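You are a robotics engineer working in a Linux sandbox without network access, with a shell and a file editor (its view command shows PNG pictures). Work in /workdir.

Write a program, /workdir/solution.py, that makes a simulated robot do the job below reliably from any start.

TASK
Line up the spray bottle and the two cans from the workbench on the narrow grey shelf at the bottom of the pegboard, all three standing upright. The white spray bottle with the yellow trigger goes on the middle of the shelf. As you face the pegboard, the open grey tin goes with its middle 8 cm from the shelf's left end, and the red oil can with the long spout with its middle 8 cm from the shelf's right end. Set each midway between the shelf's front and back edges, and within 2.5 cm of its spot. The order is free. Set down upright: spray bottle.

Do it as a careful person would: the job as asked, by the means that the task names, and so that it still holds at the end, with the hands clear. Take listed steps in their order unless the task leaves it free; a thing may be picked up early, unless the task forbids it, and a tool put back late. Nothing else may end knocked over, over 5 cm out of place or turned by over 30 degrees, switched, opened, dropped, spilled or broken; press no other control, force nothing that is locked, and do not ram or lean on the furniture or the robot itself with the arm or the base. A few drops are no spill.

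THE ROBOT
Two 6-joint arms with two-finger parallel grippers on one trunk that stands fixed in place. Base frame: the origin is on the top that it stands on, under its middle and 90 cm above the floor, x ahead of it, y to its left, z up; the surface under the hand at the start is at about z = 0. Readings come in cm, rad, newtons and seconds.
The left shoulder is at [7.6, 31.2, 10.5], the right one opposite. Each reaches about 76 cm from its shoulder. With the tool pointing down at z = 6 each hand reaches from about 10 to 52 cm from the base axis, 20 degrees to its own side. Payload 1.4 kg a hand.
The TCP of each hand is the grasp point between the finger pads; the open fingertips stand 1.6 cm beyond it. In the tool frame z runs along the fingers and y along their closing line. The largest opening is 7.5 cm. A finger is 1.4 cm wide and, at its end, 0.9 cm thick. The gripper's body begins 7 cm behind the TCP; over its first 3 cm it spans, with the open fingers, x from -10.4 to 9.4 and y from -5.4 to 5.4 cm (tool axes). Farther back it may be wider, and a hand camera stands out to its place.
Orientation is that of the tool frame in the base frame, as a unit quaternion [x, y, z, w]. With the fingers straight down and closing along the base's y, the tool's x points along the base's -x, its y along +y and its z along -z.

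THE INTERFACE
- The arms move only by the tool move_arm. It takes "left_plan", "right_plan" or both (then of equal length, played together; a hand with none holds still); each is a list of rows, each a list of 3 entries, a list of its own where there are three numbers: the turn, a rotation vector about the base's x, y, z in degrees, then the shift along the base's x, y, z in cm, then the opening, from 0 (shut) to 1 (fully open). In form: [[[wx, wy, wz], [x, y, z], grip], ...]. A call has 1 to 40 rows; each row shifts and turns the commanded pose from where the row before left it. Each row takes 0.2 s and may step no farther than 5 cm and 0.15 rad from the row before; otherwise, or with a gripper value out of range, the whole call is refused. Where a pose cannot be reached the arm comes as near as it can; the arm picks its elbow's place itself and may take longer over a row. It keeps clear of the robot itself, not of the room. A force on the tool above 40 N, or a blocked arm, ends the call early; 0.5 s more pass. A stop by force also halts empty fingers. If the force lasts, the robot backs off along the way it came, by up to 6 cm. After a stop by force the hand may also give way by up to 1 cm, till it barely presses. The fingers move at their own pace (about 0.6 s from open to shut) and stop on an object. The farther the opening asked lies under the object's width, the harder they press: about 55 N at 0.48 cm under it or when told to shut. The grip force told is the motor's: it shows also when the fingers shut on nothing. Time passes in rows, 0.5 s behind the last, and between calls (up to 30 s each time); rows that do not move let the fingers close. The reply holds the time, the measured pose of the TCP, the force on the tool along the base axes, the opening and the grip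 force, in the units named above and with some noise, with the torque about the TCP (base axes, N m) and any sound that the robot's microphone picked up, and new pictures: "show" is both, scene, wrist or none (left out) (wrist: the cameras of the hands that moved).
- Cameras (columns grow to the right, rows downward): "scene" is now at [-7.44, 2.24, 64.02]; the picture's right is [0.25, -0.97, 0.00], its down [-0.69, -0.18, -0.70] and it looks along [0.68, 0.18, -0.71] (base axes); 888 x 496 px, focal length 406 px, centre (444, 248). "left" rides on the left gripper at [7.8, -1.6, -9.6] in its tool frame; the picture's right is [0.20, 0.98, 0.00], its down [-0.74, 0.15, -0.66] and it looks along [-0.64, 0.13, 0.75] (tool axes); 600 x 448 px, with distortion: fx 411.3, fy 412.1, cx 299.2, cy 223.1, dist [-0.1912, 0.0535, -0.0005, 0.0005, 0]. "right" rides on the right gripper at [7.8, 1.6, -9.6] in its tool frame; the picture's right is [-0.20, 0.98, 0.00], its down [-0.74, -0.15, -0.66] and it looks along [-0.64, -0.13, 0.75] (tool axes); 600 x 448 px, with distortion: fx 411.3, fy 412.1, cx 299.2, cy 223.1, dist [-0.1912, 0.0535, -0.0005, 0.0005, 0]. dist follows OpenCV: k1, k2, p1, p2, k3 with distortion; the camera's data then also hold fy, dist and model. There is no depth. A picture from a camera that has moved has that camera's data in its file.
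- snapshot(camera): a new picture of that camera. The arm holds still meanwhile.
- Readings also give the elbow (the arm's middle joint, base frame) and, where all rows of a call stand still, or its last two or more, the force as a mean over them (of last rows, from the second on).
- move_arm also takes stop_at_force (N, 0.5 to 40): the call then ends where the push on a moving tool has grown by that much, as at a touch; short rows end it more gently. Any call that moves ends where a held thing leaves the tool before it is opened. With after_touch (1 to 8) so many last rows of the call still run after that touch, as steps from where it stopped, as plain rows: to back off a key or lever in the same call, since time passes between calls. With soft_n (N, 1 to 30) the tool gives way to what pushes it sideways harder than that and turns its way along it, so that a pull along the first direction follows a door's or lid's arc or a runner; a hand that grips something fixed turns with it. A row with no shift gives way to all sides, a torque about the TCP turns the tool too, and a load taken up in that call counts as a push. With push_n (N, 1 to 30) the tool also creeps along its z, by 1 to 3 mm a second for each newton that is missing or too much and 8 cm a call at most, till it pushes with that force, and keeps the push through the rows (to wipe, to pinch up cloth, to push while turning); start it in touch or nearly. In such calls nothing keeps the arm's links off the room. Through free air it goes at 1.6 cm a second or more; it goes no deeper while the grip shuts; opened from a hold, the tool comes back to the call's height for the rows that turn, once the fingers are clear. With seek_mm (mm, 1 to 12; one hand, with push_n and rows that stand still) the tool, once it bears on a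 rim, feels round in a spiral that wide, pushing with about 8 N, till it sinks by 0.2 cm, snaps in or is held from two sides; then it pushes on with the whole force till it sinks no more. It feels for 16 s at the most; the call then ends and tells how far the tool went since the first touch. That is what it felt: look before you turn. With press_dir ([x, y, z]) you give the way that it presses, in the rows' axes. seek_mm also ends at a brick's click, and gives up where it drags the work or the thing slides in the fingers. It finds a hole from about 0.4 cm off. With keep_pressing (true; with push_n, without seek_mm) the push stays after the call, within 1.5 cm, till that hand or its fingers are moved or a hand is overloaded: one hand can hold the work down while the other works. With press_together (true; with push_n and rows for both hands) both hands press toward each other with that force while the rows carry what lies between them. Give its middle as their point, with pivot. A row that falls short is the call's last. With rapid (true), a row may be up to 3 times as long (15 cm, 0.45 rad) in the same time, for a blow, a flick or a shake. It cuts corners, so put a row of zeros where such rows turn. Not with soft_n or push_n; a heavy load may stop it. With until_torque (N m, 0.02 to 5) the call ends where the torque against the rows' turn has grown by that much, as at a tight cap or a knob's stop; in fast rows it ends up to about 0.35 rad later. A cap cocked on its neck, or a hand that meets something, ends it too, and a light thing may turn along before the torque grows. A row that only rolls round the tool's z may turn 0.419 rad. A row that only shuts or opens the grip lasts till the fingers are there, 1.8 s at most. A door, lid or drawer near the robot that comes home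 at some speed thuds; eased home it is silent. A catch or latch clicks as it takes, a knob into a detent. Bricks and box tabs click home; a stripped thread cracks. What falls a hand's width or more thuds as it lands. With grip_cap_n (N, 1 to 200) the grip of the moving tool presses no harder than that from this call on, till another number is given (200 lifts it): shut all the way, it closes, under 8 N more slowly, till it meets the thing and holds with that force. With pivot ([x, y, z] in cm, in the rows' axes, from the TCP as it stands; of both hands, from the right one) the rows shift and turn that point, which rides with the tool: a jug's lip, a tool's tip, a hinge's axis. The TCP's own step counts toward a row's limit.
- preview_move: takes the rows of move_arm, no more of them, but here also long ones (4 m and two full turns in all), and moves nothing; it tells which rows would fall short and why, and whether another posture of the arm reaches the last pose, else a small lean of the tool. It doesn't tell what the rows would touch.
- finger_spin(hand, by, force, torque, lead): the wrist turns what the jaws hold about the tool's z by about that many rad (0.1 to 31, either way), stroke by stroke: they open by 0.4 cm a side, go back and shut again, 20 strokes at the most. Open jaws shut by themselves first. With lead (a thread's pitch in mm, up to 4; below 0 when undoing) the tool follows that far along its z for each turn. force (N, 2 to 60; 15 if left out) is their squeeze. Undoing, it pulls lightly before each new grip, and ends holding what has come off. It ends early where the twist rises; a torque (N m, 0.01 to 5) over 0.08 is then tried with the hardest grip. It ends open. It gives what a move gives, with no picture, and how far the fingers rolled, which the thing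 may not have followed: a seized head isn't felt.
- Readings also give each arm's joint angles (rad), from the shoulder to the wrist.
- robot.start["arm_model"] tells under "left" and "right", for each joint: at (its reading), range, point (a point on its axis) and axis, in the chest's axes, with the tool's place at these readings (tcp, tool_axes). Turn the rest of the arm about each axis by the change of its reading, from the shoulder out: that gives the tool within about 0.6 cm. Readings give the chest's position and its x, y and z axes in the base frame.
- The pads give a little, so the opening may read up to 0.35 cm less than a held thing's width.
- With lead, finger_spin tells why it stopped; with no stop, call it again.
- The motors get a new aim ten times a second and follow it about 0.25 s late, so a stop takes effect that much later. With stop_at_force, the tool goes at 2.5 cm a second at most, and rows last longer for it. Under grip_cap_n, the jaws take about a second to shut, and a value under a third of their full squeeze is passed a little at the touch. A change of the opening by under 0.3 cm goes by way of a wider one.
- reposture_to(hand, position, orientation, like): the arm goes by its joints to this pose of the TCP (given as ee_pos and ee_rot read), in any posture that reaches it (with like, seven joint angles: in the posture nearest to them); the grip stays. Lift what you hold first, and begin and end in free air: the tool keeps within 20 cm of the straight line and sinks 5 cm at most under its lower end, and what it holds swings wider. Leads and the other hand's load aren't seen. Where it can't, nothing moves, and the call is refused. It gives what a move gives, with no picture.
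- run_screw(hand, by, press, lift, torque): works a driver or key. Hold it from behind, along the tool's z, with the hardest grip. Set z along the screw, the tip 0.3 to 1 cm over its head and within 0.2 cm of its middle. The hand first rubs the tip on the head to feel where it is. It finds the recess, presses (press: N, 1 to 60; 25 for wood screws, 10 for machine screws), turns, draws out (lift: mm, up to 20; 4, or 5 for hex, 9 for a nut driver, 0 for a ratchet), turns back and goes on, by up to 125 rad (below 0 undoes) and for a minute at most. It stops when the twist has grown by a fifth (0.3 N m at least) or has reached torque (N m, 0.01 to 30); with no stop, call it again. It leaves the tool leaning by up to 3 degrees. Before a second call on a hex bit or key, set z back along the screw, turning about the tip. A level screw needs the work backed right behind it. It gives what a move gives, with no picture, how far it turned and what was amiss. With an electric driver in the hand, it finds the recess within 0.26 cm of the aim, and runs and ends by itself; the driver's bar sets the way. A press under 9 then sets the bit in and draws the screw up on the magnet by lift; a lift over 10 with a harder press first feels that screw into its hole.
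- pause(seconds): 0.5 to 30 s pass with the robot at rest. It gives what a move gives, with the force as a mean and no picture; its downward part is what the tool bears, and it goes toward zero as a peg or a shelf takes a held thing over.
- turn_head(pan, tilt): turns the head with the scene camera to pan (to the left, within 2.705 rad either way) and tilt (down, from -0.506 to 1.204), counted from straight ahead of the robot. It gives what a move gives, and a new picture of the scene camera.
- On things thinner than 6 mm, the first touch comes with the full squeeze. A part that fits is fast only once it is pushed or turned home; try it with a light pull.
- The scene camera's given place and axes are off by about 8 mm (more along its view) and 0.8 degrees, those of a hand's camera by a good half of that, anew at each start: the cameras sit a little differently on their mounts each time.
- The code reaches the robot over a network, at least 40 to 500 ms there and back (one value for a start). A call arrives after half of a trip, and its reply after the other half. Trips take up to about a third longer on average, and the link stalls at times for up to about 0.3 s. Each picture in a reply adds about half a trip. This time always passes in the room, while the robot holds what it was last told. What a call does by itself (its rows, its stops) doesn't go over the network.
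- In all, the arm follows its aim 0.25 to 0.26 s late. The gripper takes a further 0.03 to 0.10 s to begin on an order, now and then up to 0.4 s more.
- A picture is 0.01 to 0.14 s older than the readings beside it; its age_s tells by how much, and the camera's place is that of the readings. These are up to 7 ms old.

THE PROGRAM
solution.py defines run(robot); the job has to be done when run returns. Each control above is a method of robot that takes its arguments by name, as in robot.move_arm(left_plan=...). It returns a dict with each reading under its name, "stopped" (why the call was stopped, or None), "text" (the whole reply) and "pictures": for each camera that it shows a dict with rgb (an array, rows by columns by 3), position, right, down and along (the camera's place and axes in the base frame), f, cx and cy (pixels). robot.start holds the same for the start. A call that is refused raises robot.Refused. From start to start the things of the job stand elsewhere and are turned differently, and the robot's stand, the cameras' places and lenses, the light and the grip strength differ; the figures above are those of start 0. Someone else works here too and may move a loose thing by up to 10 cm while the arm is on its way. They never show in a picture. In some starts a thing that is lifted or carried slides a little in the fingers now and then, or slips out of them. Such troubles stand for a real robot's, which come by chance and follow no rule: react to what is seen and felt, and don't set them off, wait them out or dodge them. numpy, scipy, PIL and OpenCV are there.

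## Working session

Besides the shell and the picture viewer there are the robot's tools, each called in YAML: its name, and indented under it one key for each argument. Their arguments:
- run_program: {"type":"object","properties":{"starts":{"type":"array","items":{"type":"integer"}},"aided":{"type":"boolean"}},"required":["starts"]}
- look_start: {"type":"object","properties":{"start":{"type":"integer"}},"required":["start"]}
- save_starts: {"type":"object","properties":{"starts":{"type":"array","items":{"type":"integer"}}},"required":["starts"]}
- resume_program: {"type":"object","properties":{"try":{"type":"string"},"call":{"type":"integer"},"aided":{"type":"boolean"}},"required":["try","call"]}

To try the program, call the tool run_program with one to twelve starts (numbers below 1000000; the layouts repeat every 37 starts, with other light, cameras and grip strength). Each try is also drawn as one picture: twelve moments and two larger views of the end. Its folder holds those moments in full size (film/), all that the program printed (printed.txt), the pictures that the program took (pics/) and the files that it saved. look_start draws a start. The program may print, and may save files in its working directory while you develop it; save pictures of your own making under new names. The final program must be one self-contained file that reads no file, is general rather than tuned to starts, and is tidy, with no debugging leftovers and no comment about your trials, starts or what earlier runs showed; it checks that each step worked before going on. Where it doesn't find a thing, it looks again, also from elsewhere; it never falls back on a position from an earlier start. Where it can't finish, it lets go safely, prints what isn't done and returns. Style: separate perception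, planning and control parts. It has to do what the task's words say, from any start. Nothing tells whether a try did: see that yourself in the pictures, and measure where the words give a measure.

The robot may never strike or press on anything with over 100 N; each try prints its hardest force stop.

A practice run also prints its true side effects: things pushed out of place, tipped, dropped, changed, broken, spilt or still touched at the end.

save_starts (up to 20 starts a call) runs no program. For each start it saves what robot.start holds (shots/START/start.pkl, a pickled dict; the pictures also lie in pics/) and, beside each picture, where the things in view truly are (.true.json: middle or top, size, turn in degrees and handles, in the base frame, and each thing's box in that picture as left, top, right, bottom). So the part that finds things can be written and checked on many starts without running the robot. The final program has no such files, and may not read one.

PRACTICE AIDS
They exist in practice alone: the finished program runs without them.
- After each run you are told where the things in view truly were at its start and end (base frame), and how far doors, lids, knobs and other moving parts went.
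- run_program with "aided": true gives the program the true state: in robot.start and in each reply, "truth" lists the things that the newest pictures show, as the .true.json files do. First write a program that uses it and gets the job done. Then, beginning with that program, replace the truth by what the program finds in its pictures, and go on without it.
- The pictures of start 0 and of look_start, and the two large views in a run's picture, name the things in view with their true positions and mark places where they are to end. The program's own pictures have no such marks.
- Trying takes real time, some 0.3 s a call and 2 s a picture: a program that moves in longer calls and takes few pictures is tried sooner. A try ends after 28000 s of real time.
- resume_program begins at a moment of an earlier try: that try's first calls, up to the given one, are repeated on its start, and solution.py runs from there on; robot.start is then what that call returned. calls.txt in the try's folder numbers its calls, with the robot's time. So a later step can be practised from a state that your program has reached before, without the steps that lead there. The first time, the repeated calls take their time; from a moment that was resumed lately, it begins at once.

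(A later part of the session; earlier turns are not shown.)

View /workdir/v/a.png

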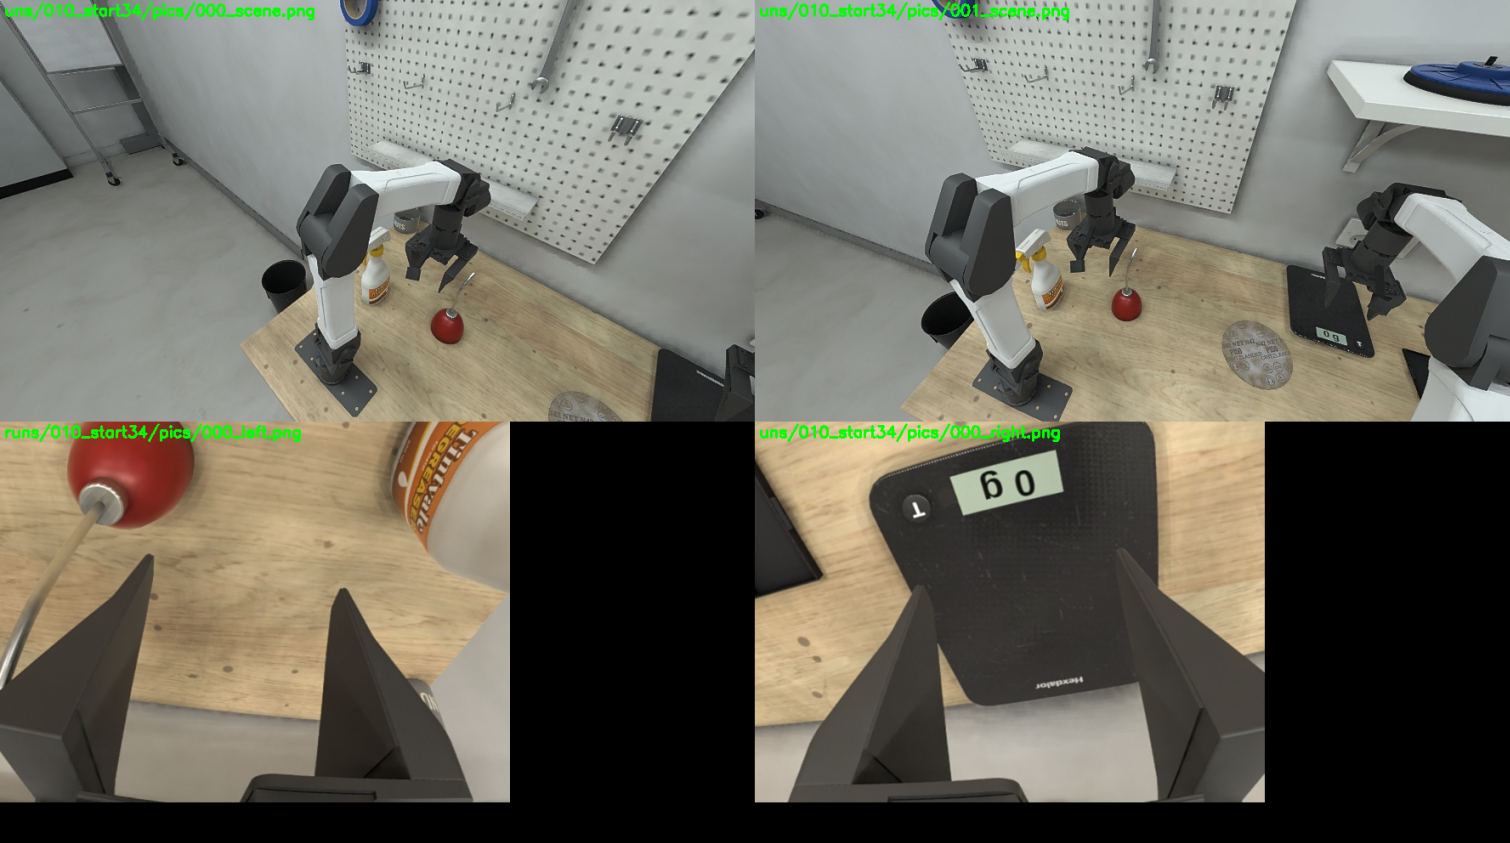

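```bash
cd /workdir && ls . parts dev && wc -l parts/* && cat parts/10_base.py
```

```text
.:
dev
log.txt
mk.sh
mont.py
parts
pics
runs
shots
solution.py
start0
tab.py
v

dev:
cam.py
chk.py
e1.py
e2.py
ex.sh
f1.py
f2.py
g1.py
g2.py
h1.py
h2.py
h3.py
h4.py
kin.py
lat.py
lg.py
mont_.py
o1.py
p1.py
p2.py
p3.py
p4.py
rp.py
s1.py
s2.py
s3.py
s4.py
s5.py
s6.py
sag.py
sm.py
spy.py
t1.py
t2.py
t3.py
t4.py
t5.py
t6.py
t7.py
t8.py
t9.py
v1.py
vis.py
w.py
x1.py
x2.py

parts:
10_base.py
20_see.py
22_fit.py
24_world.py
30_plan.py
40_hand.py
50_job.py
  399 parts/10_base.py
  166 parts/20_see.py
  235 parts/22_fit.py
  187 parts/24_world.py
  340 parts/30_plan.py
   86 parts/40_hand.py
  198 parts/50_job.py
 1611 total
"""Line up the tin, the spray bottle and the oil can on the pegboard's shelf.

The file has four parts: models (shapes and kinematics), perception, planning
and control.  Lengths are in cm and angles in rad.  Poses are 4 x 4 matrices in
the base frame.  The pegboard's grid of holes is the common reference of the
head camera and the hand camera.
"""
import copy
import itertools
from collections import namedtuple

import cv2
import numpy as np
from scipy.ndimage import distance_transform_edt
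from scipy.optimize import least_squares
from scipy.sparse import csr_matrix
from scipy.sparse.csgraph import dijkstra
from scipy.spatial import cKDTree
from scipy.spatial.transform import Rotation

deg = np.radians
UP = np.array([0.0, 0.0, 1.0])


# =============================================================================
# Models
# =============================================================================

def shift(offset):
    offset = np.asarray(offset, float)
    pose = np.tile(np.eye(4), offset.shape[:-1] + (1, 1))
    pose[..., :3, 3] = offset
    return pose


def turn(axis, angle):
    """Rotation about the x (0), y (1) or z (2) axis."""
    angle = np.asarray(angle, float)
    pose = np.tile(np.eye(4), angle.shape + (1, 1))
    a, b = (axis + 1) % 3, (axis + 2) % 3
    pose[..., a, a] = pose[..., b, b] = np.cos(angle)
    pose[..., b, a] = np.sin(angle)
    pose[..., a, b] = -pose[..., b, a]
    return pose


def rigid(rotation, position):
    pose = shift(position)
    pose[:3, :3] = rotation.as_matrix()
    return pose


def inverse(pose):
    back = shift(np.zeros(pose.shape[:-2] + (3,)))
    back[..., :3, :3] = np.swapaxes(pose[..., :3, :3], -1, -2)
    return back @ shift(-pose[..., :3, 3])


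def apply(pose, points):
    return points @ np.swapaxes(pose[..., :3, :3], -1, -2) + pose[..., None, :3, 3]


def nudge(pose, step):
    """The pose shifted by step[:3] and turned about its origin by step[3:]."""
    moved = pose.copy()
    moved[:3, :3] = Rotation.from_rotvec(step[3:]).as_matrix() @ pose[:3, :3]
    moved[:3, 3] += step[:3]
    return moved


def difference(pose, reference):
    """The step that nudges the reference onto the pose."""
    spin = Rotation.from_matrix(pose[:3, :3] @ reference[:3, :3].T)
    return np.r_[pose[:3, 3] - reference[:3, 3], spin.as_rotvec()]


def distance(pose, other):
    return np.linalg.norm(pose[..., :3, 3] - other[..., :3, 3], axis=-1)


def heading(pose):
    return np.arctan2(pose[..., 1, 0], pose[..., 0, 0])


def lean(pose):
    return np.arccos(np.clip(pose[..., 2, 2], -1, 1))


def wrap(angle):
    return (angle + np.pi) % (2 * np.pi) - np.pi


def unit(vectors):
    return vectors / np.maximum(np.linalg.norm(vectors, axis=-1, keepdims=True), 1e-9)


def tool_pose(coords):
    """Pose from x, y, z, heading, bank and pitch below the horizon."""
    coords = np.asarray(coords, float)
    return (shift(coords[..., :3]) @ turn(2, coords[..., 3]) @ turn(0, coords[..., 4])
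            @ turn(1, coords[..., 5] + np.pi / 2))


def tool_coords(pose):
    level = (pose @ turn(1, -np.pi / 2))[..., :3, :3]
    return np.concatenate([pose[..., :3, 3], np.stack([
        np.arctan2(-level[..., 0, 1], level[..., 1, 1]),
        np.arcsin(np.clip(level[..., 2, 1], -1, 1)),
        np.arctan2(-level[..., 2, 0], level[..., 2, 2])], -1)], -1)


# ---- The arm -----------------------------------------------------------------

FULL_OPENING = 7.5
WRIST_STIFFNESS = 1280.0    # N cm per rad

# Spheres (x, y, z, radius) that cover the links, each in its link's frame.
UPPER_ARM = np.array([[0, 0, z, 4.0] for z in (5, 10, 15, 20)]
                     + [[0, y, 26.4, 4.6] for y in (-2, 2)])
FOREARM = np.array([[-6.5, y, 4, 4.0] for y in (-2, 2)]
                   + [[-6, 0, z, 4.0] for z in (8.5, 12.5, 16.5, 20.5, 24.5)])
WRIST = np.array([[0, 0, 3.5, 4.0], [-4.5, 0, 7.2, 3.6], [-7.3, 0, 7.2, 3.6]])
PALM = np.array([[-4.4, 0, z, 3.3] for z in (-10.5, -13.5, -16.6)]
                + [[x, y, -7.9, 1.7] for x in (-7.7, -5.3, -2.9, -0.6)
                   for y in (-3.5, -1.2, 1.2, 3.5)])
HAND_CAMERA = np.array([[8.0, 1.7, -10.6, 1.8]]
                       + [[x, 0.2 * x, 0.2 * x - 12.3, 0.9] for x in (0.8, 2.5, 4.2, 5.9)])
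# A finger's spheres (x, z, radius) lie against the plane of its pad.
FINGER = np.array([
    [0.4, 1.15, 0.5], [0.3, 0.3, 0.6], [-0.7, 0.2, 0.6], [0.2, -0.8, 0.7], [-1.0, -0.9, 0.7],
    [-2.2, -0.8, 0.7], [0.0, -2.2, 0.9], [-1.7, -2.3, 0.9], [-3.5, -2.0, 0.9], [-0.2, -3.7, 1.15],
    [-2.6, -3.8, 1.15], [-5.2, -3.4, 1.15], [-0.3, -5.3, 1.3], [-2.6, -5.3, 1.3],
    [-4.9, -5.3, 1.3], [-7.1, -4.9, 1.3], [-9.1, -5.4, 1.3]])
# Cross-sections of a finger: z, its back and front x, and its thickness.
FINGER_SECTIONS = [(1.55, -0.5, 0.58, 0.27), (0.1, -1.76, 0.75, 0.4), (-1.3, -2.73, 0.83, 0.57),
                   (-5.0, -4.72, 0.96, 1.94), (-6.5, -6.2, 1.17, 1.94)]
FOOT_RADIUS = 5.5
# The robot keeps these points at the hand camera farther from the arm's foot than their size asks for.
GUARDED, GUARD_HEIGHT, GUARD_RADIUS = np.linspace([6.5, -1.4, 0], [11.2, -1.8, -10.3], 5), 6.1, 8.7
HEAD_POST, POST_RADIUS = np.array([[0, 0, 0], [-6.5, 0, 65.0]]), 5.5


def finger_spheres(opening):
    x, z, radius = FINGER.T
    return np.vstack([np.c_[x, side * (opening / 2 + radius), z, radius] for side in (-1, 1)])


class Arm:
    """Kinematics of one arm.  Its joint angles are zero with the arm straight up."""

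    JOINTS = [0, 1, 3, 4, 5, 6]
    STRAIGHT = np.array([0, 0, 0, 0, np.pi / 2, 0])

    def __init__(self, start, side):
        self.side = side
        model = start["arm_model"][side]
        at, axes, points, ranges = (np.array(model[key], float)[self.JOINTS]
                                    for key in ("at", "axis", "point", "range"))
        mirror = np.sign(axes[0, 2])
        self.signs = np.array([mirror, 1, 1, 1, mirror, mirror])
        self.limits = np.sort(self.signs * (ranges.T - self.STRAIGHT), axis=0)
        pose, places = shift(start["chest position"]), []
        for angle, axis, point in zip(self.STRAIGHT - at, unit(axes), points):
            places.append(apply(pose, point)[0])
            pose = pose @ rigid(Rotation.from_rotvec(angle * axis), point) @ shift(-point)
        foot, shoulder, elbow, wrist, cross, roll = places
        self.foot = foot * [1, 1, 0]
        cross = np.r_[roll[:2], cross[2]]
        chain = [self.foot, shoulder, elbow, wrist, cross, apply(pose, np.array(model["tcp"]))[0]]
        self.links = np.diff(chain, axis=0) * [1, 0, 1]
        self.palm = np.vstack([PALM, HAND_CAMERA * [1, mirror, 1, 1]])
        # The true arm differs from the read one by a shift of its foot and by joint offsets.
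        self.error = np.zeros(9)

    def read_joints(self, reading):
        angles = np.array(reading[self.side + "_joint angles"])[self.JOINTS]
        return self.signs * (angles - self.STRAIGHT)

    def read_pose(self, reading):
        return rigid(Rotation.from_quat(reading[self.side + "_ee_rot"]),
                     reading[self.side + "_ee_pos"])

    def frames(self, joints):
        """Frames of upper arm, forearm, wrist and tool."""
        q = np.moveaxis(joints, -1, 0)
        upper = shift(self.foot) @ turn(2, q[0]) @ shift(self.links[0]) @ turn(1, q[1])
        fore = upper @ shift(self.links[1]) @ turn(1, q[2])
        wrist = fore @ shift(self.links[2]) @ turn(1, q[3])
        tool = wrist @ shift(self.links[3]) @ turn(0, q[4]) @ turn(2, q[5]) @ shift(self.links[4])
        return upper, fore, wrist, tool

    def solve(self, pose):
        """Joint angles for tool poses, and whether the arm is long enough."""
        cross = (pose @ shift(-self.links[4]))[..., :3, 3] - self.foot
        swing = np.arctan2(cross[..., 1], cross[..., 0])
        local = turn(2, -swing) @ pose
        dip = np.arctan2(local[..., 0, 2], local[..., 2, 2]) % (2 * np.pi)
        out = (np.hypot(cross[..., 0], cross[..., 1]) - self.links[0, 0]
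               - self.links[3, 2] * np.sin(dip))
        high = cross[..., 2] - self.links[0, 2] - self.links[3, 2] * np.cos(dip)
        upper, fore = np.linalg.norm(self.links[1:3], axis=1)
        cosine = (out ** 2 + high ** 2 - upper ** 2 - fore ** 2) / (2 * upper * fore)
        bend = np.arccos(np.clip(cosine, -1, 1))
        shoulder = (np.arctan2(out, high)
                    - np.arctan2(fore * np.sin(bend), upper + fore * np.cos(bend)))
        elbow = bend - np.arctan2(self.links[2, 0], self.links[2, 2])
        joints = np.stack([swing, shoulder, elbow, dip - shoulder - elbow,
                           -np.arcsin(np.clip(local[..., 1, 2], -1, 1)),
                           np.arctan2(local[..., 1, 0], local[..., 1, 1])], -1)
        return joints, np.abs(cosine) < np.cos(0.25)

    def true_frames(self, joints, error=None):
        error = self.error if error is None else error
        return [shift(error[:3]) @ frame for frame in self.frames(joints + error[3:])]

    def true_pose(self, read_pose, error=None):
        return self.true_frames(self.solve(read_pose)[0], error)[-1]

    def joints_for(self, pose):
        """Joint readings that put the tool truly at the poses, and their slack to the limits."""
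        joints, reached = self.solve(shift(-self.error[:3]) @ pose)
        joints = joints - self.error[3:]
        slack = np.minimum(joints - self.limits[0], self.limits[1] - joints).min(-1)
        return joints, np.where(reached, slack, -1.0)

    def sag(self, joints, weight):
        """How far the soft joints of the wrist give under a weight in the hand."""
        _, _, wrist, tool = self.frames(joints)
        lever, give = tool[..., :3, 3] - wrist[..., :3, 3], np.zeros(joints.shape)
        give[..., 3] = np.cross(lever, wrist[..., :3, 1])[..., 2]
        give[..., 4] = np.cross(lever - self.links[3, 2] * wrist[..., :3, 2], wrist[..., :3, 0])[..., 2]
        return give * weight / WRIST_STIFFNESS

    def hand_spheres(self, opening):
        return np.vstack([self.palm, finger_spheres(opening)])

    def spheres(self, joints, opening):
        """Centres and radii of the spheres that cover the arm; the hand's come last."""
        parts = UPPER_ARM, FOREARM, WRIST, self.hand_spheres(opening)
        centres = [apply(frame, part[:, :3]) for frame, part in zip(self.true_frames(joints), parts)]
        return np.concatenate(centres, -2), np.concatenate([part[:, 3] for part in parts])

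    def pieces(self, reading):
        """The spheres that cover the arm at a reading, in groups with a convex outline."""
        centres, radii = self.spheres(self.read_joints(reading), reading[self.side + "_grip_width"])
        ends = np.cumsum([len(UPPER_ARM), len(FOREARM), len(WRIST), 3, len(PALM) - 3,
                          len(HAND_CAMERA), len(FINGER)])
        foot = self.foot + np.outer([2, self.links[0, 2]], UP), np.full(2, FOOT_RADIUS - 1)
        return list(zip(np.split(centres, ends), np.split(radii, ends))) + [foot]


# ---- The pegboard and what is fixed around it ----------------------------------
# Board frame: on the bench under the middle of the board's face, x into the board.

HOLE_PITCH = 2.54
HOLE_COLUMNS, HOLE_ROWS = 32, 24
FIRST_HOLE = np.array([-15.5 * HOLE_PITCH, 16.28])
SHELF_LENGTH, SHELF_DEPTH, SHELF_TOP, LIP_TOP = 48.0, 9.8, 25.8, 27.2
BENCH_LEFT_END = 13.0

# Boxes as (x from, x to, y from, y to, z from, z to).
SHELF = np.array([[-SHELF_DEPTH, 0, -SHELF_LENGTH / 2, SHELF_LENGTH / 2, 25.0, SHELF_TOP],
                  [-SHELF_DEPTH, 0.2 - SHELF_DEPTH, -SHELF_LENGTH / 2, SHELF_LENGTH / 2, 25.0, LIP_TOP]])
SUPPORTS = np.vstack([SHELF, [[0, 100, -40, 40, 15, 77],                # board
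                              [1, 100, -200, 200, 0, 200]]])            # wall
FITTINGS = np.array([[-8.5, 0, 11.1, 11.7, 44.5, 47.1],                 # lower hooks
                     [-8.5, 0, -11.7, -11.1, 44.5, 47.1],
                     [-8.5, 0, 29.5, 34.0, 44.0, 47.1],
                     [-8.5, 0, -34.0, -29.5, 44.0, 47.1],
                     [-10.5, 0, -34.0, 34.0, 64.0, 68.0],               # upper hooks
                     [-2.6, -1.2, -18.1, -14.9, 48.4, 66.0],            # spanner
                     [-6.0, 0, 26.0, 38.0, 55.0, 68.0],                 # roll of tape
                     [-22.0, 1, -200, -44.0, 50.0, 60.0],               # wall shelf
                     [-19.5, -1.5, -78.5, -55.5, 0, 2.2]])              # bench scale


def on_shelf(pose):
    return pose[..., 2, 3] > SHELF_TOP / 2


def stood_up(pose):
    """The pose made upright on the shelf or the bench."""
    return shift(np.r_[pose[:2, 3], SHELF_TOP * on_shelf(pose)]) @ turn(2, heading(pose))


def box_distance(points, boxes, limit):
    """Distance of each point from the nearest box, up to a limit; negative inside."""
    points = np.ascontiguousarray(np.moveaxis(points, -1, 0), np.float32)
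    flat = points.reshape(3, -1)
    near = ((boxes[:, 0::2] < flat.max(1) + limit) & (boxes[:, 1::2] > flat.min(1) - limit)).all(1)
    nearest = np.full(points.shape[1:], limit, np.float32)
    for box in boxes[near].astype(np.float32):
        x, y, z = (np.maximum(box[2 * k] - points[k], points[k] - box[2 * k + 1]) for k in range(3))
        outside = np.sqrt(np.maximum(x, 0) ** 2 + np.maximum(y, 0) ** 2 + np.maximum(z, 0) ** 2)
        nearest = np.minimum(nearest, outside + np.minimum(np.maximum(np.maximum(x, y), z), 0))
    return nearest


# ---- The things ----------------------------------------------------------------
# A thing's frame lies in the middle of its foot.  It is made of convex parts, and
# a part is a stack of closed rings of points.

Part = namedtuple("Part", "colour rings")


def lathe(colour, profile, count=32):
    """Part from rows of z and radius, or of z and the half axes of an oval."""
    angles = np.linspace(0, 2 * np.pi, count, endpoint=False)
    return Part(colour, np.array([np.c_[row[1] * np.cos(angles), row[-1] * np.sin(angles),
                                        np.full(count, row[0])] for row in profile]))


def slab(colour, outline, width):
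    """Part from an outline in x and z, and a width in y."""
    x, z = np.array(outline, float).T
    return Part(colour, np.array([np.c_[x, np.full(len(x), y), z] for y in (-width / 2, width / 2)]))


def tube(colour, path):
    """Parts along rows of x, z and radius."""
    path = np.array(path, float)
    along = unit(np.gradient(path[:, :2], axis=0))
    angles = np.linspace(0, 2 * np.pi, 8, endpoint=False)
    rings = np.array([np.c_[x + r * dz * np.cos(angles), r * np.sin(angles), z - r * dx * np.cos(angles)]
                      for (x, z, r), (dx, dz) in zip(path, along)])
    return [Part(colour, rings[k:k + 2]) for k in range(len(path) - 1)]


def finger_parts(opening):
    fingers = np.array([[[(x, side * (opening / 2 + y), z)
                          for x, y in ((back, 0), (front, 0), (front, thickness), (back, thickness))]
                         for z, back, front, thickness in FINGER_SECTIONS] for side in (-1, 1)])
    return [Part("dark", rings[k:k + 2]) for rings in fingers for k in range(len(rings) - 1)]


def box_corners(box):
    return np.array(list(itertools.product(box[0:2], box[2:4], box[4:6])), float)


def thin_out(points, spacing):
    return points[np.unique(np.round(points / spacing), axis=0, return_index=True)[1]]


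def skin(rings, open_top):
    """Points that cover a part's surface closely."""
    def subdivide(rows):
        counts = np.ceil(np.linalg.norm(np.diff(rows, axis=0), axis=-1).max(-1) / 0.2).astype(int)
        return np.concatenate([np.linspace(a, b, n + 1) for a, b, n in zip(rows, rows[1:], counts)])

    middles = np.broadcast_to(rings.mean(1, keepdims=True), rings.shape)
    sheet = subdivide(np.concatenate([middles[:1], rings] + ([] if open_top else [middles[-1:]])))
    sheet = np.swapaxes(sheet, 0, 1)
    return subdivide(np.concatenate([sheet, sheet[:1]])).reshape(-1, 3)


class Thing:
    CELL, REACH = 0.4, 9.0

    def __init__(self, name, spot, weight, parts, open_top=False):
        self.name, self.spot, self.weight, self.parts = name, spot, weight, parts
        self.points = thin_out(np.vstack([skin(part.rings, open_top) for part in parts
                                          if len(part.rings) > 1]), 0.25)
        self.outline = thin_out(self.points, 1.8)
        self.height = self.points[:, 2].max()
        self.corner = self.points.min(0) - self.REACH
        free = np.ones(self.cells(self.points.max(0) + self.REACH) + 1, bool)
        free[tuple(self.cells(self.points).T)] = False
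        self.field = distance_transform_edt(free, self.CELL).astype(np.float32)

    def cells(self, points):
        return np.rint((points - self.corner) / self.CELL).astype(int)

    def gap(self, points):
        """Distance of points, given in the thing's frame, from its surface."""
        cells = np.moveaxis(self.cells(points), -1, 0)
        return self.field.flat[np.ravel_multi_index(cells, self.field.shape, mode="clip")]


END_SPOT = SHELF_LENGTH / 2 - 8.0
TIN_RADIUS = 4.3
TIN = Thing("grey tin", END_SPOT, 1.0, [lathe("grey", [(0, TIN_RADIUS), (6.0, TIN_RADIUS)], 48),
                                   lathe("hollow", [(6.0, TIN_RADIUS)], 48)], open_top=True)
BOTTLE = Thing("spray bottle", 0.0, 5.3, [
    lathe("white", [(0, 3.7, 2.3), (0.5, 4.0, 2.6), (7.6, 4.0, 2.6), (8.8, 3.65, 2.45),
                    (11.0, 2.4, 1.9), (13.2, 1.33, 1.3)]),
    lathe("white", [(13.2, 1.28), (16.0, 1.25)]),
    lathe("yellow", [(16.0, 1.58), (18.1, 1.58)]),
    lathe("yellow", [(18.1, 0.9), (19.4, 0.9)]),
    slab("white", [(-4.5, 20.0), (-1.0, 19.4), (3.7, 19.4), (3.2, 21.4), (2.4, 22.3), (-4.5, 22.5)], 2.4),
    slab("white", [(1.5, 19.4), (3.3, 18.1), (4.0, 18.4), (3.7, 19.4)], 2.4),
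    slab("yellow", [(-5.9, 20.5), (-4.6, 20.5), (-4.6, 22.1), (-5.9, 22.1)], 1.6),
    slab("yellow", [(-4.2, 19.9), (-4.8, 17.6), (-4.0, 17.6), (-3.3, 19.8)], 1.2),
    slab("yellow", [(-4.8, 17.6), (-4.5, 15.4), (-3.9, 15.4), (-4.0, 17.6)], 1.2)])
OIL_CAN = Thing("oil can", -END_SPOT, 0.9, [
    lathe("red", [(0, 3.8), (0.3, 3.9), (2.0, 3.65), (4.0, 3.05), (5.2, 2.15), (5.9, 1.15)]),
    lathe("steel", [(5.9, 1.15), (6.9, 1.15)], 16),
    *tube("steel", [(0, 6.9, 0.28), (0, 11.0, 0.26), (0.15, 13.5, 0.23), (0.8, 15.7, 0.2),
                    (2.0, 17.5, 0.18), (3.9, 18.8, 0.13)])])
THINGS = (TIN, BOTTLE, OIL_CAN)
```

```bash
cd /workdir && cat parts/20_see.py parts/22_fit.py
```

```text
# =============================================================================
# Perception
# =============================================================================

DIRECTIONS = unit(np.array([d for d in itertools.product((-1, 0, 1), repeat=3) if any(d)], float))


def camera_pose(picture):
    axes = np.array([picture["right"], picture["down"], picture["along"]], float).T
    return rigid(Rotation.from_matrix(axes), picture["position"])


def sample(image, pixels):
    """Interpolated values of an image at an array of pixels."""
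    flat = pixels.reshape(-1, 2).astype(np.float32)
    padded = np.resize(flat, (-(-len(flat) // 1024), 1024, 2))
    values = cv2.remap(image, padded, None, cv2.INTER_LINEAR, borderMode=cv2.BORDER_REPLICATE)
    return values.reshape((-1,) + image.shape[2:])[:len(flat)].reshape(pixels.shape[:-1] + image.shape[2:])


class View:
    """A picture with the pose of its camera and a mask of what the robot leaves free."""

    def __init__(self, picture, pose):
        self.pose = pose
        self.rgb = np.asarray(picture["rgb"], np.float32)
        self.focal = np.array([picture["f"], picture.get("fy", picture["f"])], float)
        self.centre = np.array([picture["cx"], picture["cy"]], float)
        self.distortion = np.array(picture.get("dist", [0] * 5), float)
        self.free = np.zeros(self.rgb.shape[:2], np.float32)
        self.free[2:-2, 2:-2] = 1
        self.shade = np.log(cv2.GaussianBlur(self.rgb.mean(2), (0, 0), 0.7) + 8)

    def project(self, points, pose=None):
        local = apply(inverse(self.pose if pose is None else pose), points)
        depth = np.maximum(local[..., 2], 0.2 * np.hypot(local[..., 0], local[..., 1]) + 1e-6)
        x, y = local[..., 0] / depth, local[..., 1] / depth
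        if self.distortion.any():
            k1, k2, p1, p2, k3 = self.distortion
            r2 = x * x + y * y
            gain = 1 + r2 * (k1 + r2 * (k2 + r2 * k3)) + 2 * p1 * y + 2 * p2 * x
            x, y = x * gain + p2 * r2, y * gain + p1 * r2
        return np.stack([x, y], -1) * self.focal + self.centre

    def rays(self, pixels):
        """Directions through the pixels, in the camera's frame."""
        flat = cv2.undistortPointsIter(((pixels - self.centre) / self.focal).reshape(-1, 1, 2), np.eye(3),
                                       self.distortion, None, None, (cv2.TERM_CRITERIA_COUNT, 20, 0))
        return np.c_[flat[:, 0], np.ones(len(flat))]

    def hide(self, centres, radii, free=None):
        """Take the hull of some spheres out of the free mask, or out of a copy of it."""
        points = (centres[:, None] + np.reshape(radii, (-1, 1, 1)) * DIRECTIONS).reshape(-1, 3)
        local = apply(inverse(self.pose), points)
        pixels = self.project(points[local[:, 2] > 0.45 * np.hypot(local[:, 0], local[:, 1])])
        if len(pixels):
            hull = cv2.convexHull(np.rint(pixels).astype(np.int32))
            cv2.fillConvexPoly(self.free if free is None else free, hull, 0)

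    def shows(self, pixels):
        return sample(self.free, pixels) > 0.99


# ---- The pegboard's holes ------------------------------------------------------

def on_board(flat):
    return np.insert(np.asarray(flat, float), 0, 0, axis=-1)


def hit_board(rays, camera):
    """Where rays of a camera, posed in the board frame, meet the board's face."""
    rays = rays @ camera[:3, :3].T
    return camera[1:3, 3] - rays[:, 1:] * camera[0, 3] / rays[:, :1]


def find_holes(view, camera, half_width):
    """Pixels and places of the dark dots on the picture, flattened onto the board's face."""
    scale = 6.0
    places = np.stack(np.meshgrid(np.arange(-half_width, half_width, 1 / scale), np.arange(10, 82, 1 / scale)), -1)
    pixels = view.project(on_board(places), camera)
    shade = sample(view.shade, pixels)
    smooth = cv2.GaussianBlur(shade, (0, 0), 1.5)
    rows, columns = np.nonzero(((smooth == cv2.erode(smooth, np.ones((7, 7)))) & view.shows(pixels))[7:-7, 7:-7])
    rows, columns = rows[:, None] + 7, columns[:, None] + 7
    angles = np.linspace(0, 2 * np.pi, 12, endpoint=False)
    around = rows + np.rint(6.5 * np.sin(angles)).astype(int), columns + np.rint(6.5 * np.cos(angles)).astype(int)
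    ring = smooth[around]
    dot = ((ring.min(1) - smooth[rows, columns][:, 0] > 0.04) & (np.ptp(ring, axis=1) < 0.2)
           & view.shows(pixels[around]).all(1))
    down, across = np.mgrid[-4:5, -4:5].reshape(2, -1)
    patch = rows[dot] + down, columns[dot] + across
    weights = np.clip(np.median(ring[dot], axis=1, keepdims=True) - shade[patch] - 0.02, 1e-6, None)
    return (weights[..., None] * places[patch]).sum(1) / weights.sum(1, keepdims=True)


def number_holes(places):
    """The largest patch of dots that lie a pitch apart: their indices, and columns and rows."""
    tree, links = cKDTree(places), [[] for _ in places]
    for step in np.eye(2, dtype=int):
        misses, others = tree.query(places + HOLE_PITCH * step)
        for k in np.flatnonzero(misses < 0.7):
            links[k].append((others[k], step))
            links[others[k]].append((k, -step))
    left, best = set(range(len(places))), {}
    while len(left) > len(best):
        queue = [left.pop()]
        patch = {queue[0]: np.zeros(2, int)}
        for k in queue:
            for other, step in links[k]:
                if other not in patch:
                    patch[other] = patch[k] + step
                    queue.append(other)
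        left -= set(patch)
        best = max(best, patch, key=len)
    return list(best), np.array(list(best.values()))


def edge_evidence(view, camera, offsets):
    """How well the board's outline fits the picture if the camera is shifted by whole holes."""
    reach = np.abs(offsets).max(0)
    columns, rows = np.mgrid[-reach[0]:HOLE_COLUMNS + reach[0], -reach[1]:HOLE_ROWS + reach[1]]
    probes = np.array([[0, 0], [0.9, 0], [-0.9, 0], [0, 0.9], [0, -0.9]])
    pixels = view.project(on_board(FIRST_HOLE + HOLE_PITCH * np.stack([columns, rows], -1)[:, :, None] + probes), camera)
    shade, seen = sample(view.shade, pixels), view.shows(pixels).all(-1)
    depth = np.sort(shade[..., 1:] - shade[..., :1], axis=-1)[..., 1]
    votes = seen * (np.clip(depth / 0.12, 0, 1) - 0.35)
    return np.array([votes[column:column + HOLE_COLUMNS, row:row + HOLE_ROWS].sum()
                     for column, row in reach - offsets])


def register(view, camera, doubt):
    """Correct a camera's pose in the board frame by the holes that it sees.

    Doubt is how far off it may be along the board, in y and z.  Gives the pose
    and its information matrix, or None if too few holes show.
    """
    places = find_holes(view, camera, 45 + 2 * doubt[0])
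    if len(places) < 10:
        return None
    used, numbers = number_holes(places)
    if len(used) < 8 or np.ptp(numbers, axis=0).min() < 1:
        return None
    rays = view.rays(view.project(on_board(places), camera))
    numbers = numbers + np.rint(np.median((places[used] - FIRST_HOLE) / HOLE_PITCH - numbers, axis=0))
    step, leeway = np.zeros(6), np.array([10, 10, 10, 0.1, 0.1, 0.1])

    def misfit(step):
        misses = hit_board(rays[used], nudge(camera, step)) - FIRST_HOLE - HOLE_PITCH * numbers
        return np.r_[misses.ravel() / 0.07, step / leeway]

    for _ in range(3):
        fit = least_squares(misfit, step, loss="soft_l1", x_scale=leeway)
        step = fit.x
        counted = (hit_board(rays, nudge(camera, step)) - FIRST_HOLE) / HOLE_PITCH
        used = np.flatnonzero(HOLE_PITCH * np.linalg.norm(counted - np.rint(counted), axis=1) < 0.3)
        numbers = np.rint(counted[used])
    if len(used) < max(8, 0.5 * len(places)):
        return None
    reach = np.ceil(3 * np.asarray(doubt) / HOLE_PITCH + np.abs(step[1:3]) / HOLE_PITCH).astype(int)
    offsets = np.mgrid[-reach[0]:reach[0] + 1, -reach[1]:reach[1] + 1].reshape(2, -1).T
    surprise = 0.5 * (((step[1:3] + HOLE_PITCH * offsets) / doubt) ** 2).sum(1)
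    best = offsets[np.argmax(edge_evidence(view, nudge(camera, step), offsets) - surprise)]
    step[1:3] += HOLE_PITCH * best
    return nudge(camera, step), fit.jac.T @ fit.jac, len(used)


# ---- Outlines ------------------------------------------------------------------

COLOURS = ("red", "yellow", "white", "grey", "hollow", "steel", "dark")
Outline = namedtuple("Outline", "points normals depths colours weights length")
Fit = namedtuple("Fit", "pose quality seen")


def ramp(values, zero, one):
    return np.clip((values - zero) / (one - zero), 0, 1)


def board_white(view, camera):
    """The colour of the board between its holes, for a camera posed in the board frame."""
    columns, rows = np.mgrid[1:HOLE_COLUMNS - 2, 5:HOLE_ROWS - 2] + 0.5
    pixels = view.project(on_board(FIRST_HOLE + HOLE_PITCH * np.stack([columns, rows], -1)), camera)
    values = sample(view.rgb, pixels)[view.shows(pixels)]
    if len(values) < 15:
        return None
    bright = values.mean(1)
    return np.median(values[(bright >= np.percentile(bright, 40)) & (values.max(1) < 254)], axis=0)


def colour_likeness(rgb, white):
    """How much each pixel looks like each of the COLOURS, from 0 to 1."""
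    red, green, blue = np.moveaxis(np.log((rgb + 8) / (white + 8)), -1, 0)
    light, warm, yellow = (red + green + blue) / 3, red - green, green - blue
    neutral = ramp(np.abs(warm + yellow - 0.03), 0.24, 0.12)
    return np.stack([ramp(warm - yellow, 0.1, 0.4), ramp(yellow - warm, 0.2, 0.5),
                     neutral * ramp(light, -0.9, -0.4),
                     neutral * ramp(light, -0.05, -0.35) * ramp(light, -1.9, -1.4),
                     neutral * ramp(light, -0.05, -0.35),
                     ramp(np.abs(warm + yellow - 0.03), 0.4, 0.2), ramp(light, -0.5, -0.9)], -1)


def outline(parts, pose, view, count=120):
    """Points of a shape, in its own frame, that lie on the borders of its colours in a view."""
    eye = apply(inverse(pose), view.pose[:3, 3])[0]
    parts = [part for part in parts if len(part.rings) > 1 or part.rings[0, 0, 2] < eye[2]]
    parts.sort(key=lambda part: -np.linalg.norm(part.rings.mean((0, 1)) - eye))
    corners = [part.rings.reshape(-1, 3) for part in parts]
    ahead = unit(sum(unit(points - eye).mean(0) for points in corners))
    right = unit(np.cross(ahead, [0.01, 0.02, 1]))
    axes = np.c_[right, np.cross(ahead, right), ahead]

    def flatten(points):
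        local = (points - eye) @ axes
        return (local[:, :2] / np.maximum(local[:, 2:], 0.2 * np.linalg.norm(local, axis=1, keepdims=True))
                ).astype(np.float32)

    # Paint the parts from back to front, as seen by a camera that faces the shape.
    rims = [points[cv2.convexHull(flatten(points), returnPoints=False)[:, 0]] for points in corners]
    hulls = [flatten(rim) for rim in rims]
    low, zoom = np.vstack(hulls).min(0), 480 / np.ptp(np.vstack(hulls), axis=0).max()
    canvas = np.full((500, 500), -1, np.int8)
    for part, hull in zip(parts, hulls):
        cv2.fillConvexPoly(canvas, np.rint(((hull - low) * zoom + 10) * 8).astype(np.int32),
                           COLOURS.index(part.colour), shift=3)
    spacing = sum(cv2.arcLength(hull, True) for hull in hulls) / (6 * count)
    rows = []
    for part, rim, hull in zip(parts, rims, hulls):
        sides, colour = np.roll(hull, -1, axis=0) - hull, COLOURS.index(part.colour)
        way = np.r_[0, np.cumsum(np.linalg.norm(sides, axis=1))]
        stops = np.arange(min(spacing, way[-1]) / 2, way[-1], spacing)
        side = np.searchsorted(way, stops) - 1
        along = (np.roll(rim, -1, axis=0) - rim)[side]
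        points = rim[side] + ((stops - way[side]) / np.diff(way)[side])[:, None] * along
        spots, outward = (flatten(points) - low) * zoom + 10, unit(sides[side][:, ::-1] * [1, -1])
        inside, outside = (canvas[tuple(np.rint(spots + step * outward).astype(int).clip(0, 499).T[::-1])]
                           for step in (-1.0, 3.0))
        depth = view.focal[0] * min(cv2.minAreaRect(hull)[1]) / 2
        rows.append(np.c_[points, along, np.tile([depth, colour], (len(points), 1))]
                    [(inside == colour) & (outside != colour)])
    rows = np.vstack(rows)

    # Keep an even sample of those in and around the picture.
    pixels = view.project(apply(pose, rows[:, :3]))
    near = np.flatnonzero((np.abs(pixels - view.centre) < view.centre + 40).all(1))
    kept = near[::max(1, len(near) // count)] if len(near) else np.arange(1)
    weights = np.where(rows[:, 7] < 2, 2.0, 1.0)
    share = weights[near].sum() / weights.sum()
    rows, pixels, weights = rows[kept], pixels[kept], weights[kept]
    along = view.project(apply(pose, rows[:, :3] + 0.01 * rows[:, 3:6])) - pixels
    return Outline(rows[:, :3], unit(along[:, ::-1] * [1, -1]), rows[:, 6], rows[:, 7].astype(int),
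                   share * weights / weights.sum(), len(near) * spacing * view.focal[0])


class Gauge:
    """Measures how well outlines lie on the edges of one view."""

    def __init__(self, view, white):
        self.view, self.white, self.free, self.levels = view, white, view.free, {}

    def without(self, hulls):
        """A gauge that is blind behind the hulls of some sets of points."""
        gauge = copy.copy(self)
        gauge.free = self.free.copy()
        for points in hulls:
            self.view.hide(points, 0.25, gauge.free)
        return gauge

    def level(self, blur):
        if blur not in self.levels:
            rgb = cv2.GaussianBlur(self.view.rgb, (0, 0), 0.5 * blur)
            likeness = colour_likeness(rgb, self.white.astype(np.float32)).astype(np.float32)
            self.levels[blur] = rgb, likeness
        return self.levels[blur]

    def edges(self, shape, pixels, blur, gap):
        """Contrast across the outline at the pixels, and how well the colour inside it suits."""
        rgb, likeness = self.level(blur)
        step = np.minimum(gap, np.maximum(shape.depths, 0.6))[:, None] * shape.normals
        inside, outside = sample(rgb, pixels - step), sample(rgb, pixels + gap * shape.normals)
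        change = inside - outside
        grey = change.mean(-1, keepdims=True)
        contrast = np.linalg.norm(grey + 2.5 * (change - grey), axis=-1) / self.white.mean()
        deeper = pixels - np.minimum(blur + 1.0, shape.depths)[:, None] * shape.normals
        spots = np.rint(deeper).astype(int).clip(0, np.array(rgb.shape[1::-1]) - 1)
        return contrast, likeness[spots[..., 1], spots[..., 0], shape.colours]

    def shows(self, pixels):
        return sample(self.free, pixels) > 0.99

    def support(self, shape, poses, blur):
        """For each pose: the outline's weighted agreement with the picture, and the weight in sight."""
        pixels = self.view.project(apply(poses, shape.points))
        contrast, suits = self.edges(shape, pixels, blur, blur)
        seen = self.shows(pixels) * shape.weights
        return (seen * suits * contrast ** 2 / (contrast ** 2 + 0.012)).sum(-1), seen.sum(-1)

    def matches(self, shape, pose, reach):
        """The best edge within reach of each outline point: its pixel and how far to trust it."""
        offsets = np.arange(-reach, reach + 0.01, 0.5)
        pixels = self.view.project(apply(pose, shape.points))
        contrast, suits = self.edges(shape, pixels + offsets[:, None, None] * shape.normals, 1.2, 0.8)
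        strength = contrast * (suits + 0.05)
        peak = np.argmax(strength * np.exp(-0.5 * (offsets[:, None] / reach) ** 2), axis=0)
        near = np.abs(offsets[:, None] - offsets[peak]) <= 1.0
        mass = near * contrast ** 3 + 1e-9
        found = pixels + ((offsets[:, None] * mass).sum(0) / mass.sum(0))[:, None] * shape.normals
        best = strength[peak, np.arange(len(peak))]
        return found, self.shows(pixels) * self.shows(found) * best ** 2 / (best ** 2 + 0.005)


def merit(support, seen):
    return support - 0.4 * seen


def vary(anchor, steps):
    """Rigid motions by steps that are given in the anchor's frame."""
    motion = shift(steps[..., :3])
    motion[..., :3, :3] = Rotation.from_rotvec(steps[..., 3:]).as_matrix()
    return anchor @ motion @ inverse(anchor)


def judge(parts, pose, gauges):
    """How well a shape at a pose agrees with the views, and how much of it they show."""
    support, seen = np.sum([gauge.support(outline(parts, pose, gauge.view), pose, 1.6)
                            for gauge in gauges], axis=0)
    return Fit(pose, support / max(seen, 1e-6), seen)


def fit_shape(parts, guess, gauges, spread, anchor=None):
    """Fit a shape whose pose is known to within a spread, given in the anchor's frame."""
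    anchor, spread = guess if anchor is None else anchor, np.asarray(spread, float)
    rng = np.random.default_rng(0)
    free = np.flatnonzero(spread)
    basis = np.diag(spread)[free]

    def posed(values):
        return vary(anchor, values @ basis) @ guess

    # First close in by trying poses, on pictures that are blurred less and less.
    mean, scatter = np.zeros(len(free)), 1.4 * np.eye(len(free))
    for count in (1200, 500, 400, 300, 300):
        trials = mean + rng.normal(size=(count, len(free))) @ scatter
        poses, scores = posed(trials), -0.004 * (trials ** 2).sum(1)
        for gauge in gauges:
            shape = outline(parts, posed(mean), gauge.view, 70)
            sway = gauge.view.project(apply(poses[:40], shape.points)).std(0).mean()
            scores += merit(*gauge.support(shape, poses, next(b for b in (8, 5, 3, 1.6) if b < max(sway / 3, 2))))
        best = trials[np.argsort(-scores)[:12]]
        mean = np.average(best, axis=0, weights=np.arange(12, 0, -1) ** 2)
        scatter = np.linalg.cholesky(np.cov(best.T).reshape(scatter.shape) + 0.06 * scatter.T @ scatter).T

    # Then pull the outline onto the nearest edges.
    for reach in (4.0, 3.0, 2.5, 2.0):
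        poses = posed(mean + 0.01 * np.vstack([np.zeros(len(free)), np.eye(len(free))]))
        slopes, misses, trusts = [], [], []
        for gauge in gauges:
            shape = outline(parts, poses[0], gauge.view, 240)
            found, trust = gauge.matches(shape, poses[0], reach)
            off = ((found - gauge.view.project(apply(poses, shape.points))) * shape.normals).sum(-1)
            slopes.append((off[0] - off[1:]).T / 0.01)
            misses.append(off[0])
            trusts.append(trust)
        slopes, misses, trusts = np.vstack(slopes), np.concatenate(misses), np.concatenate(trusts)
        step = np.zeros(len(free))
        for _ in range(5):
            weights = 0.25 * trusts / (1 + ((misses - slopes @ step) / (0.4 * reach)) ** 2)
            step = np.linalg.solve(slopes.T * weights @ slopes + np.eye(len(free)),
                                   slopes.T * weights @ misses - mean)
        mean = mean + step
    return judge(parts, posed(mean), gauges)


def best_turn(parts, pose, gauges):
    """The pose turned about its upright axis so that the most of the parts' outline lies on edges."""
    def evidence(pose):
        shapes = [outline(parts, pose, gauge.view, 60) for gauge in gauges]
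        return sum(np.sqrt(shape.length) * merit(*gauge.support(shape, pose, 1.6))
                   for gauge, shape in zip(gauges, shapes))

    return max(pose @ turn(2, deg(np.arange(0, 360, 6))), key=evidence)


def likely_places(parts, stances, places, gauge, count=3):
    """Of all stances at all places, a few distinct poses that suit a view best."""
    tiles = np.unique(np.floor(places[:, :2] / 15), axis=0, return_inverse=True)[1].ravel()
    poses, scores = [], []
    for tile in range(tiles.max() + 1):
        here = places[tiles == tile]
        for stance in stances:
            shape = outline(parts, shift(here.mean(0)) @ stance, gauge.view, 50)
            trials = shift(here) @ stance
            score = merit(*gauge.support(shape, trials, 3))
            poses.append(trials[np.argsort(-score)[:5]])
            scores.append(-np.sort(-score)[:5])
    poses = np.concatenate(poses)[np.argsort(-np.concatenate(scores))]
    chosen = []
    while len(poses) and len(chosen) < count:
        chosen.append(poses[0])
        poses = poses[distance(poses, poses[0]) > 3]
    return chosen
```

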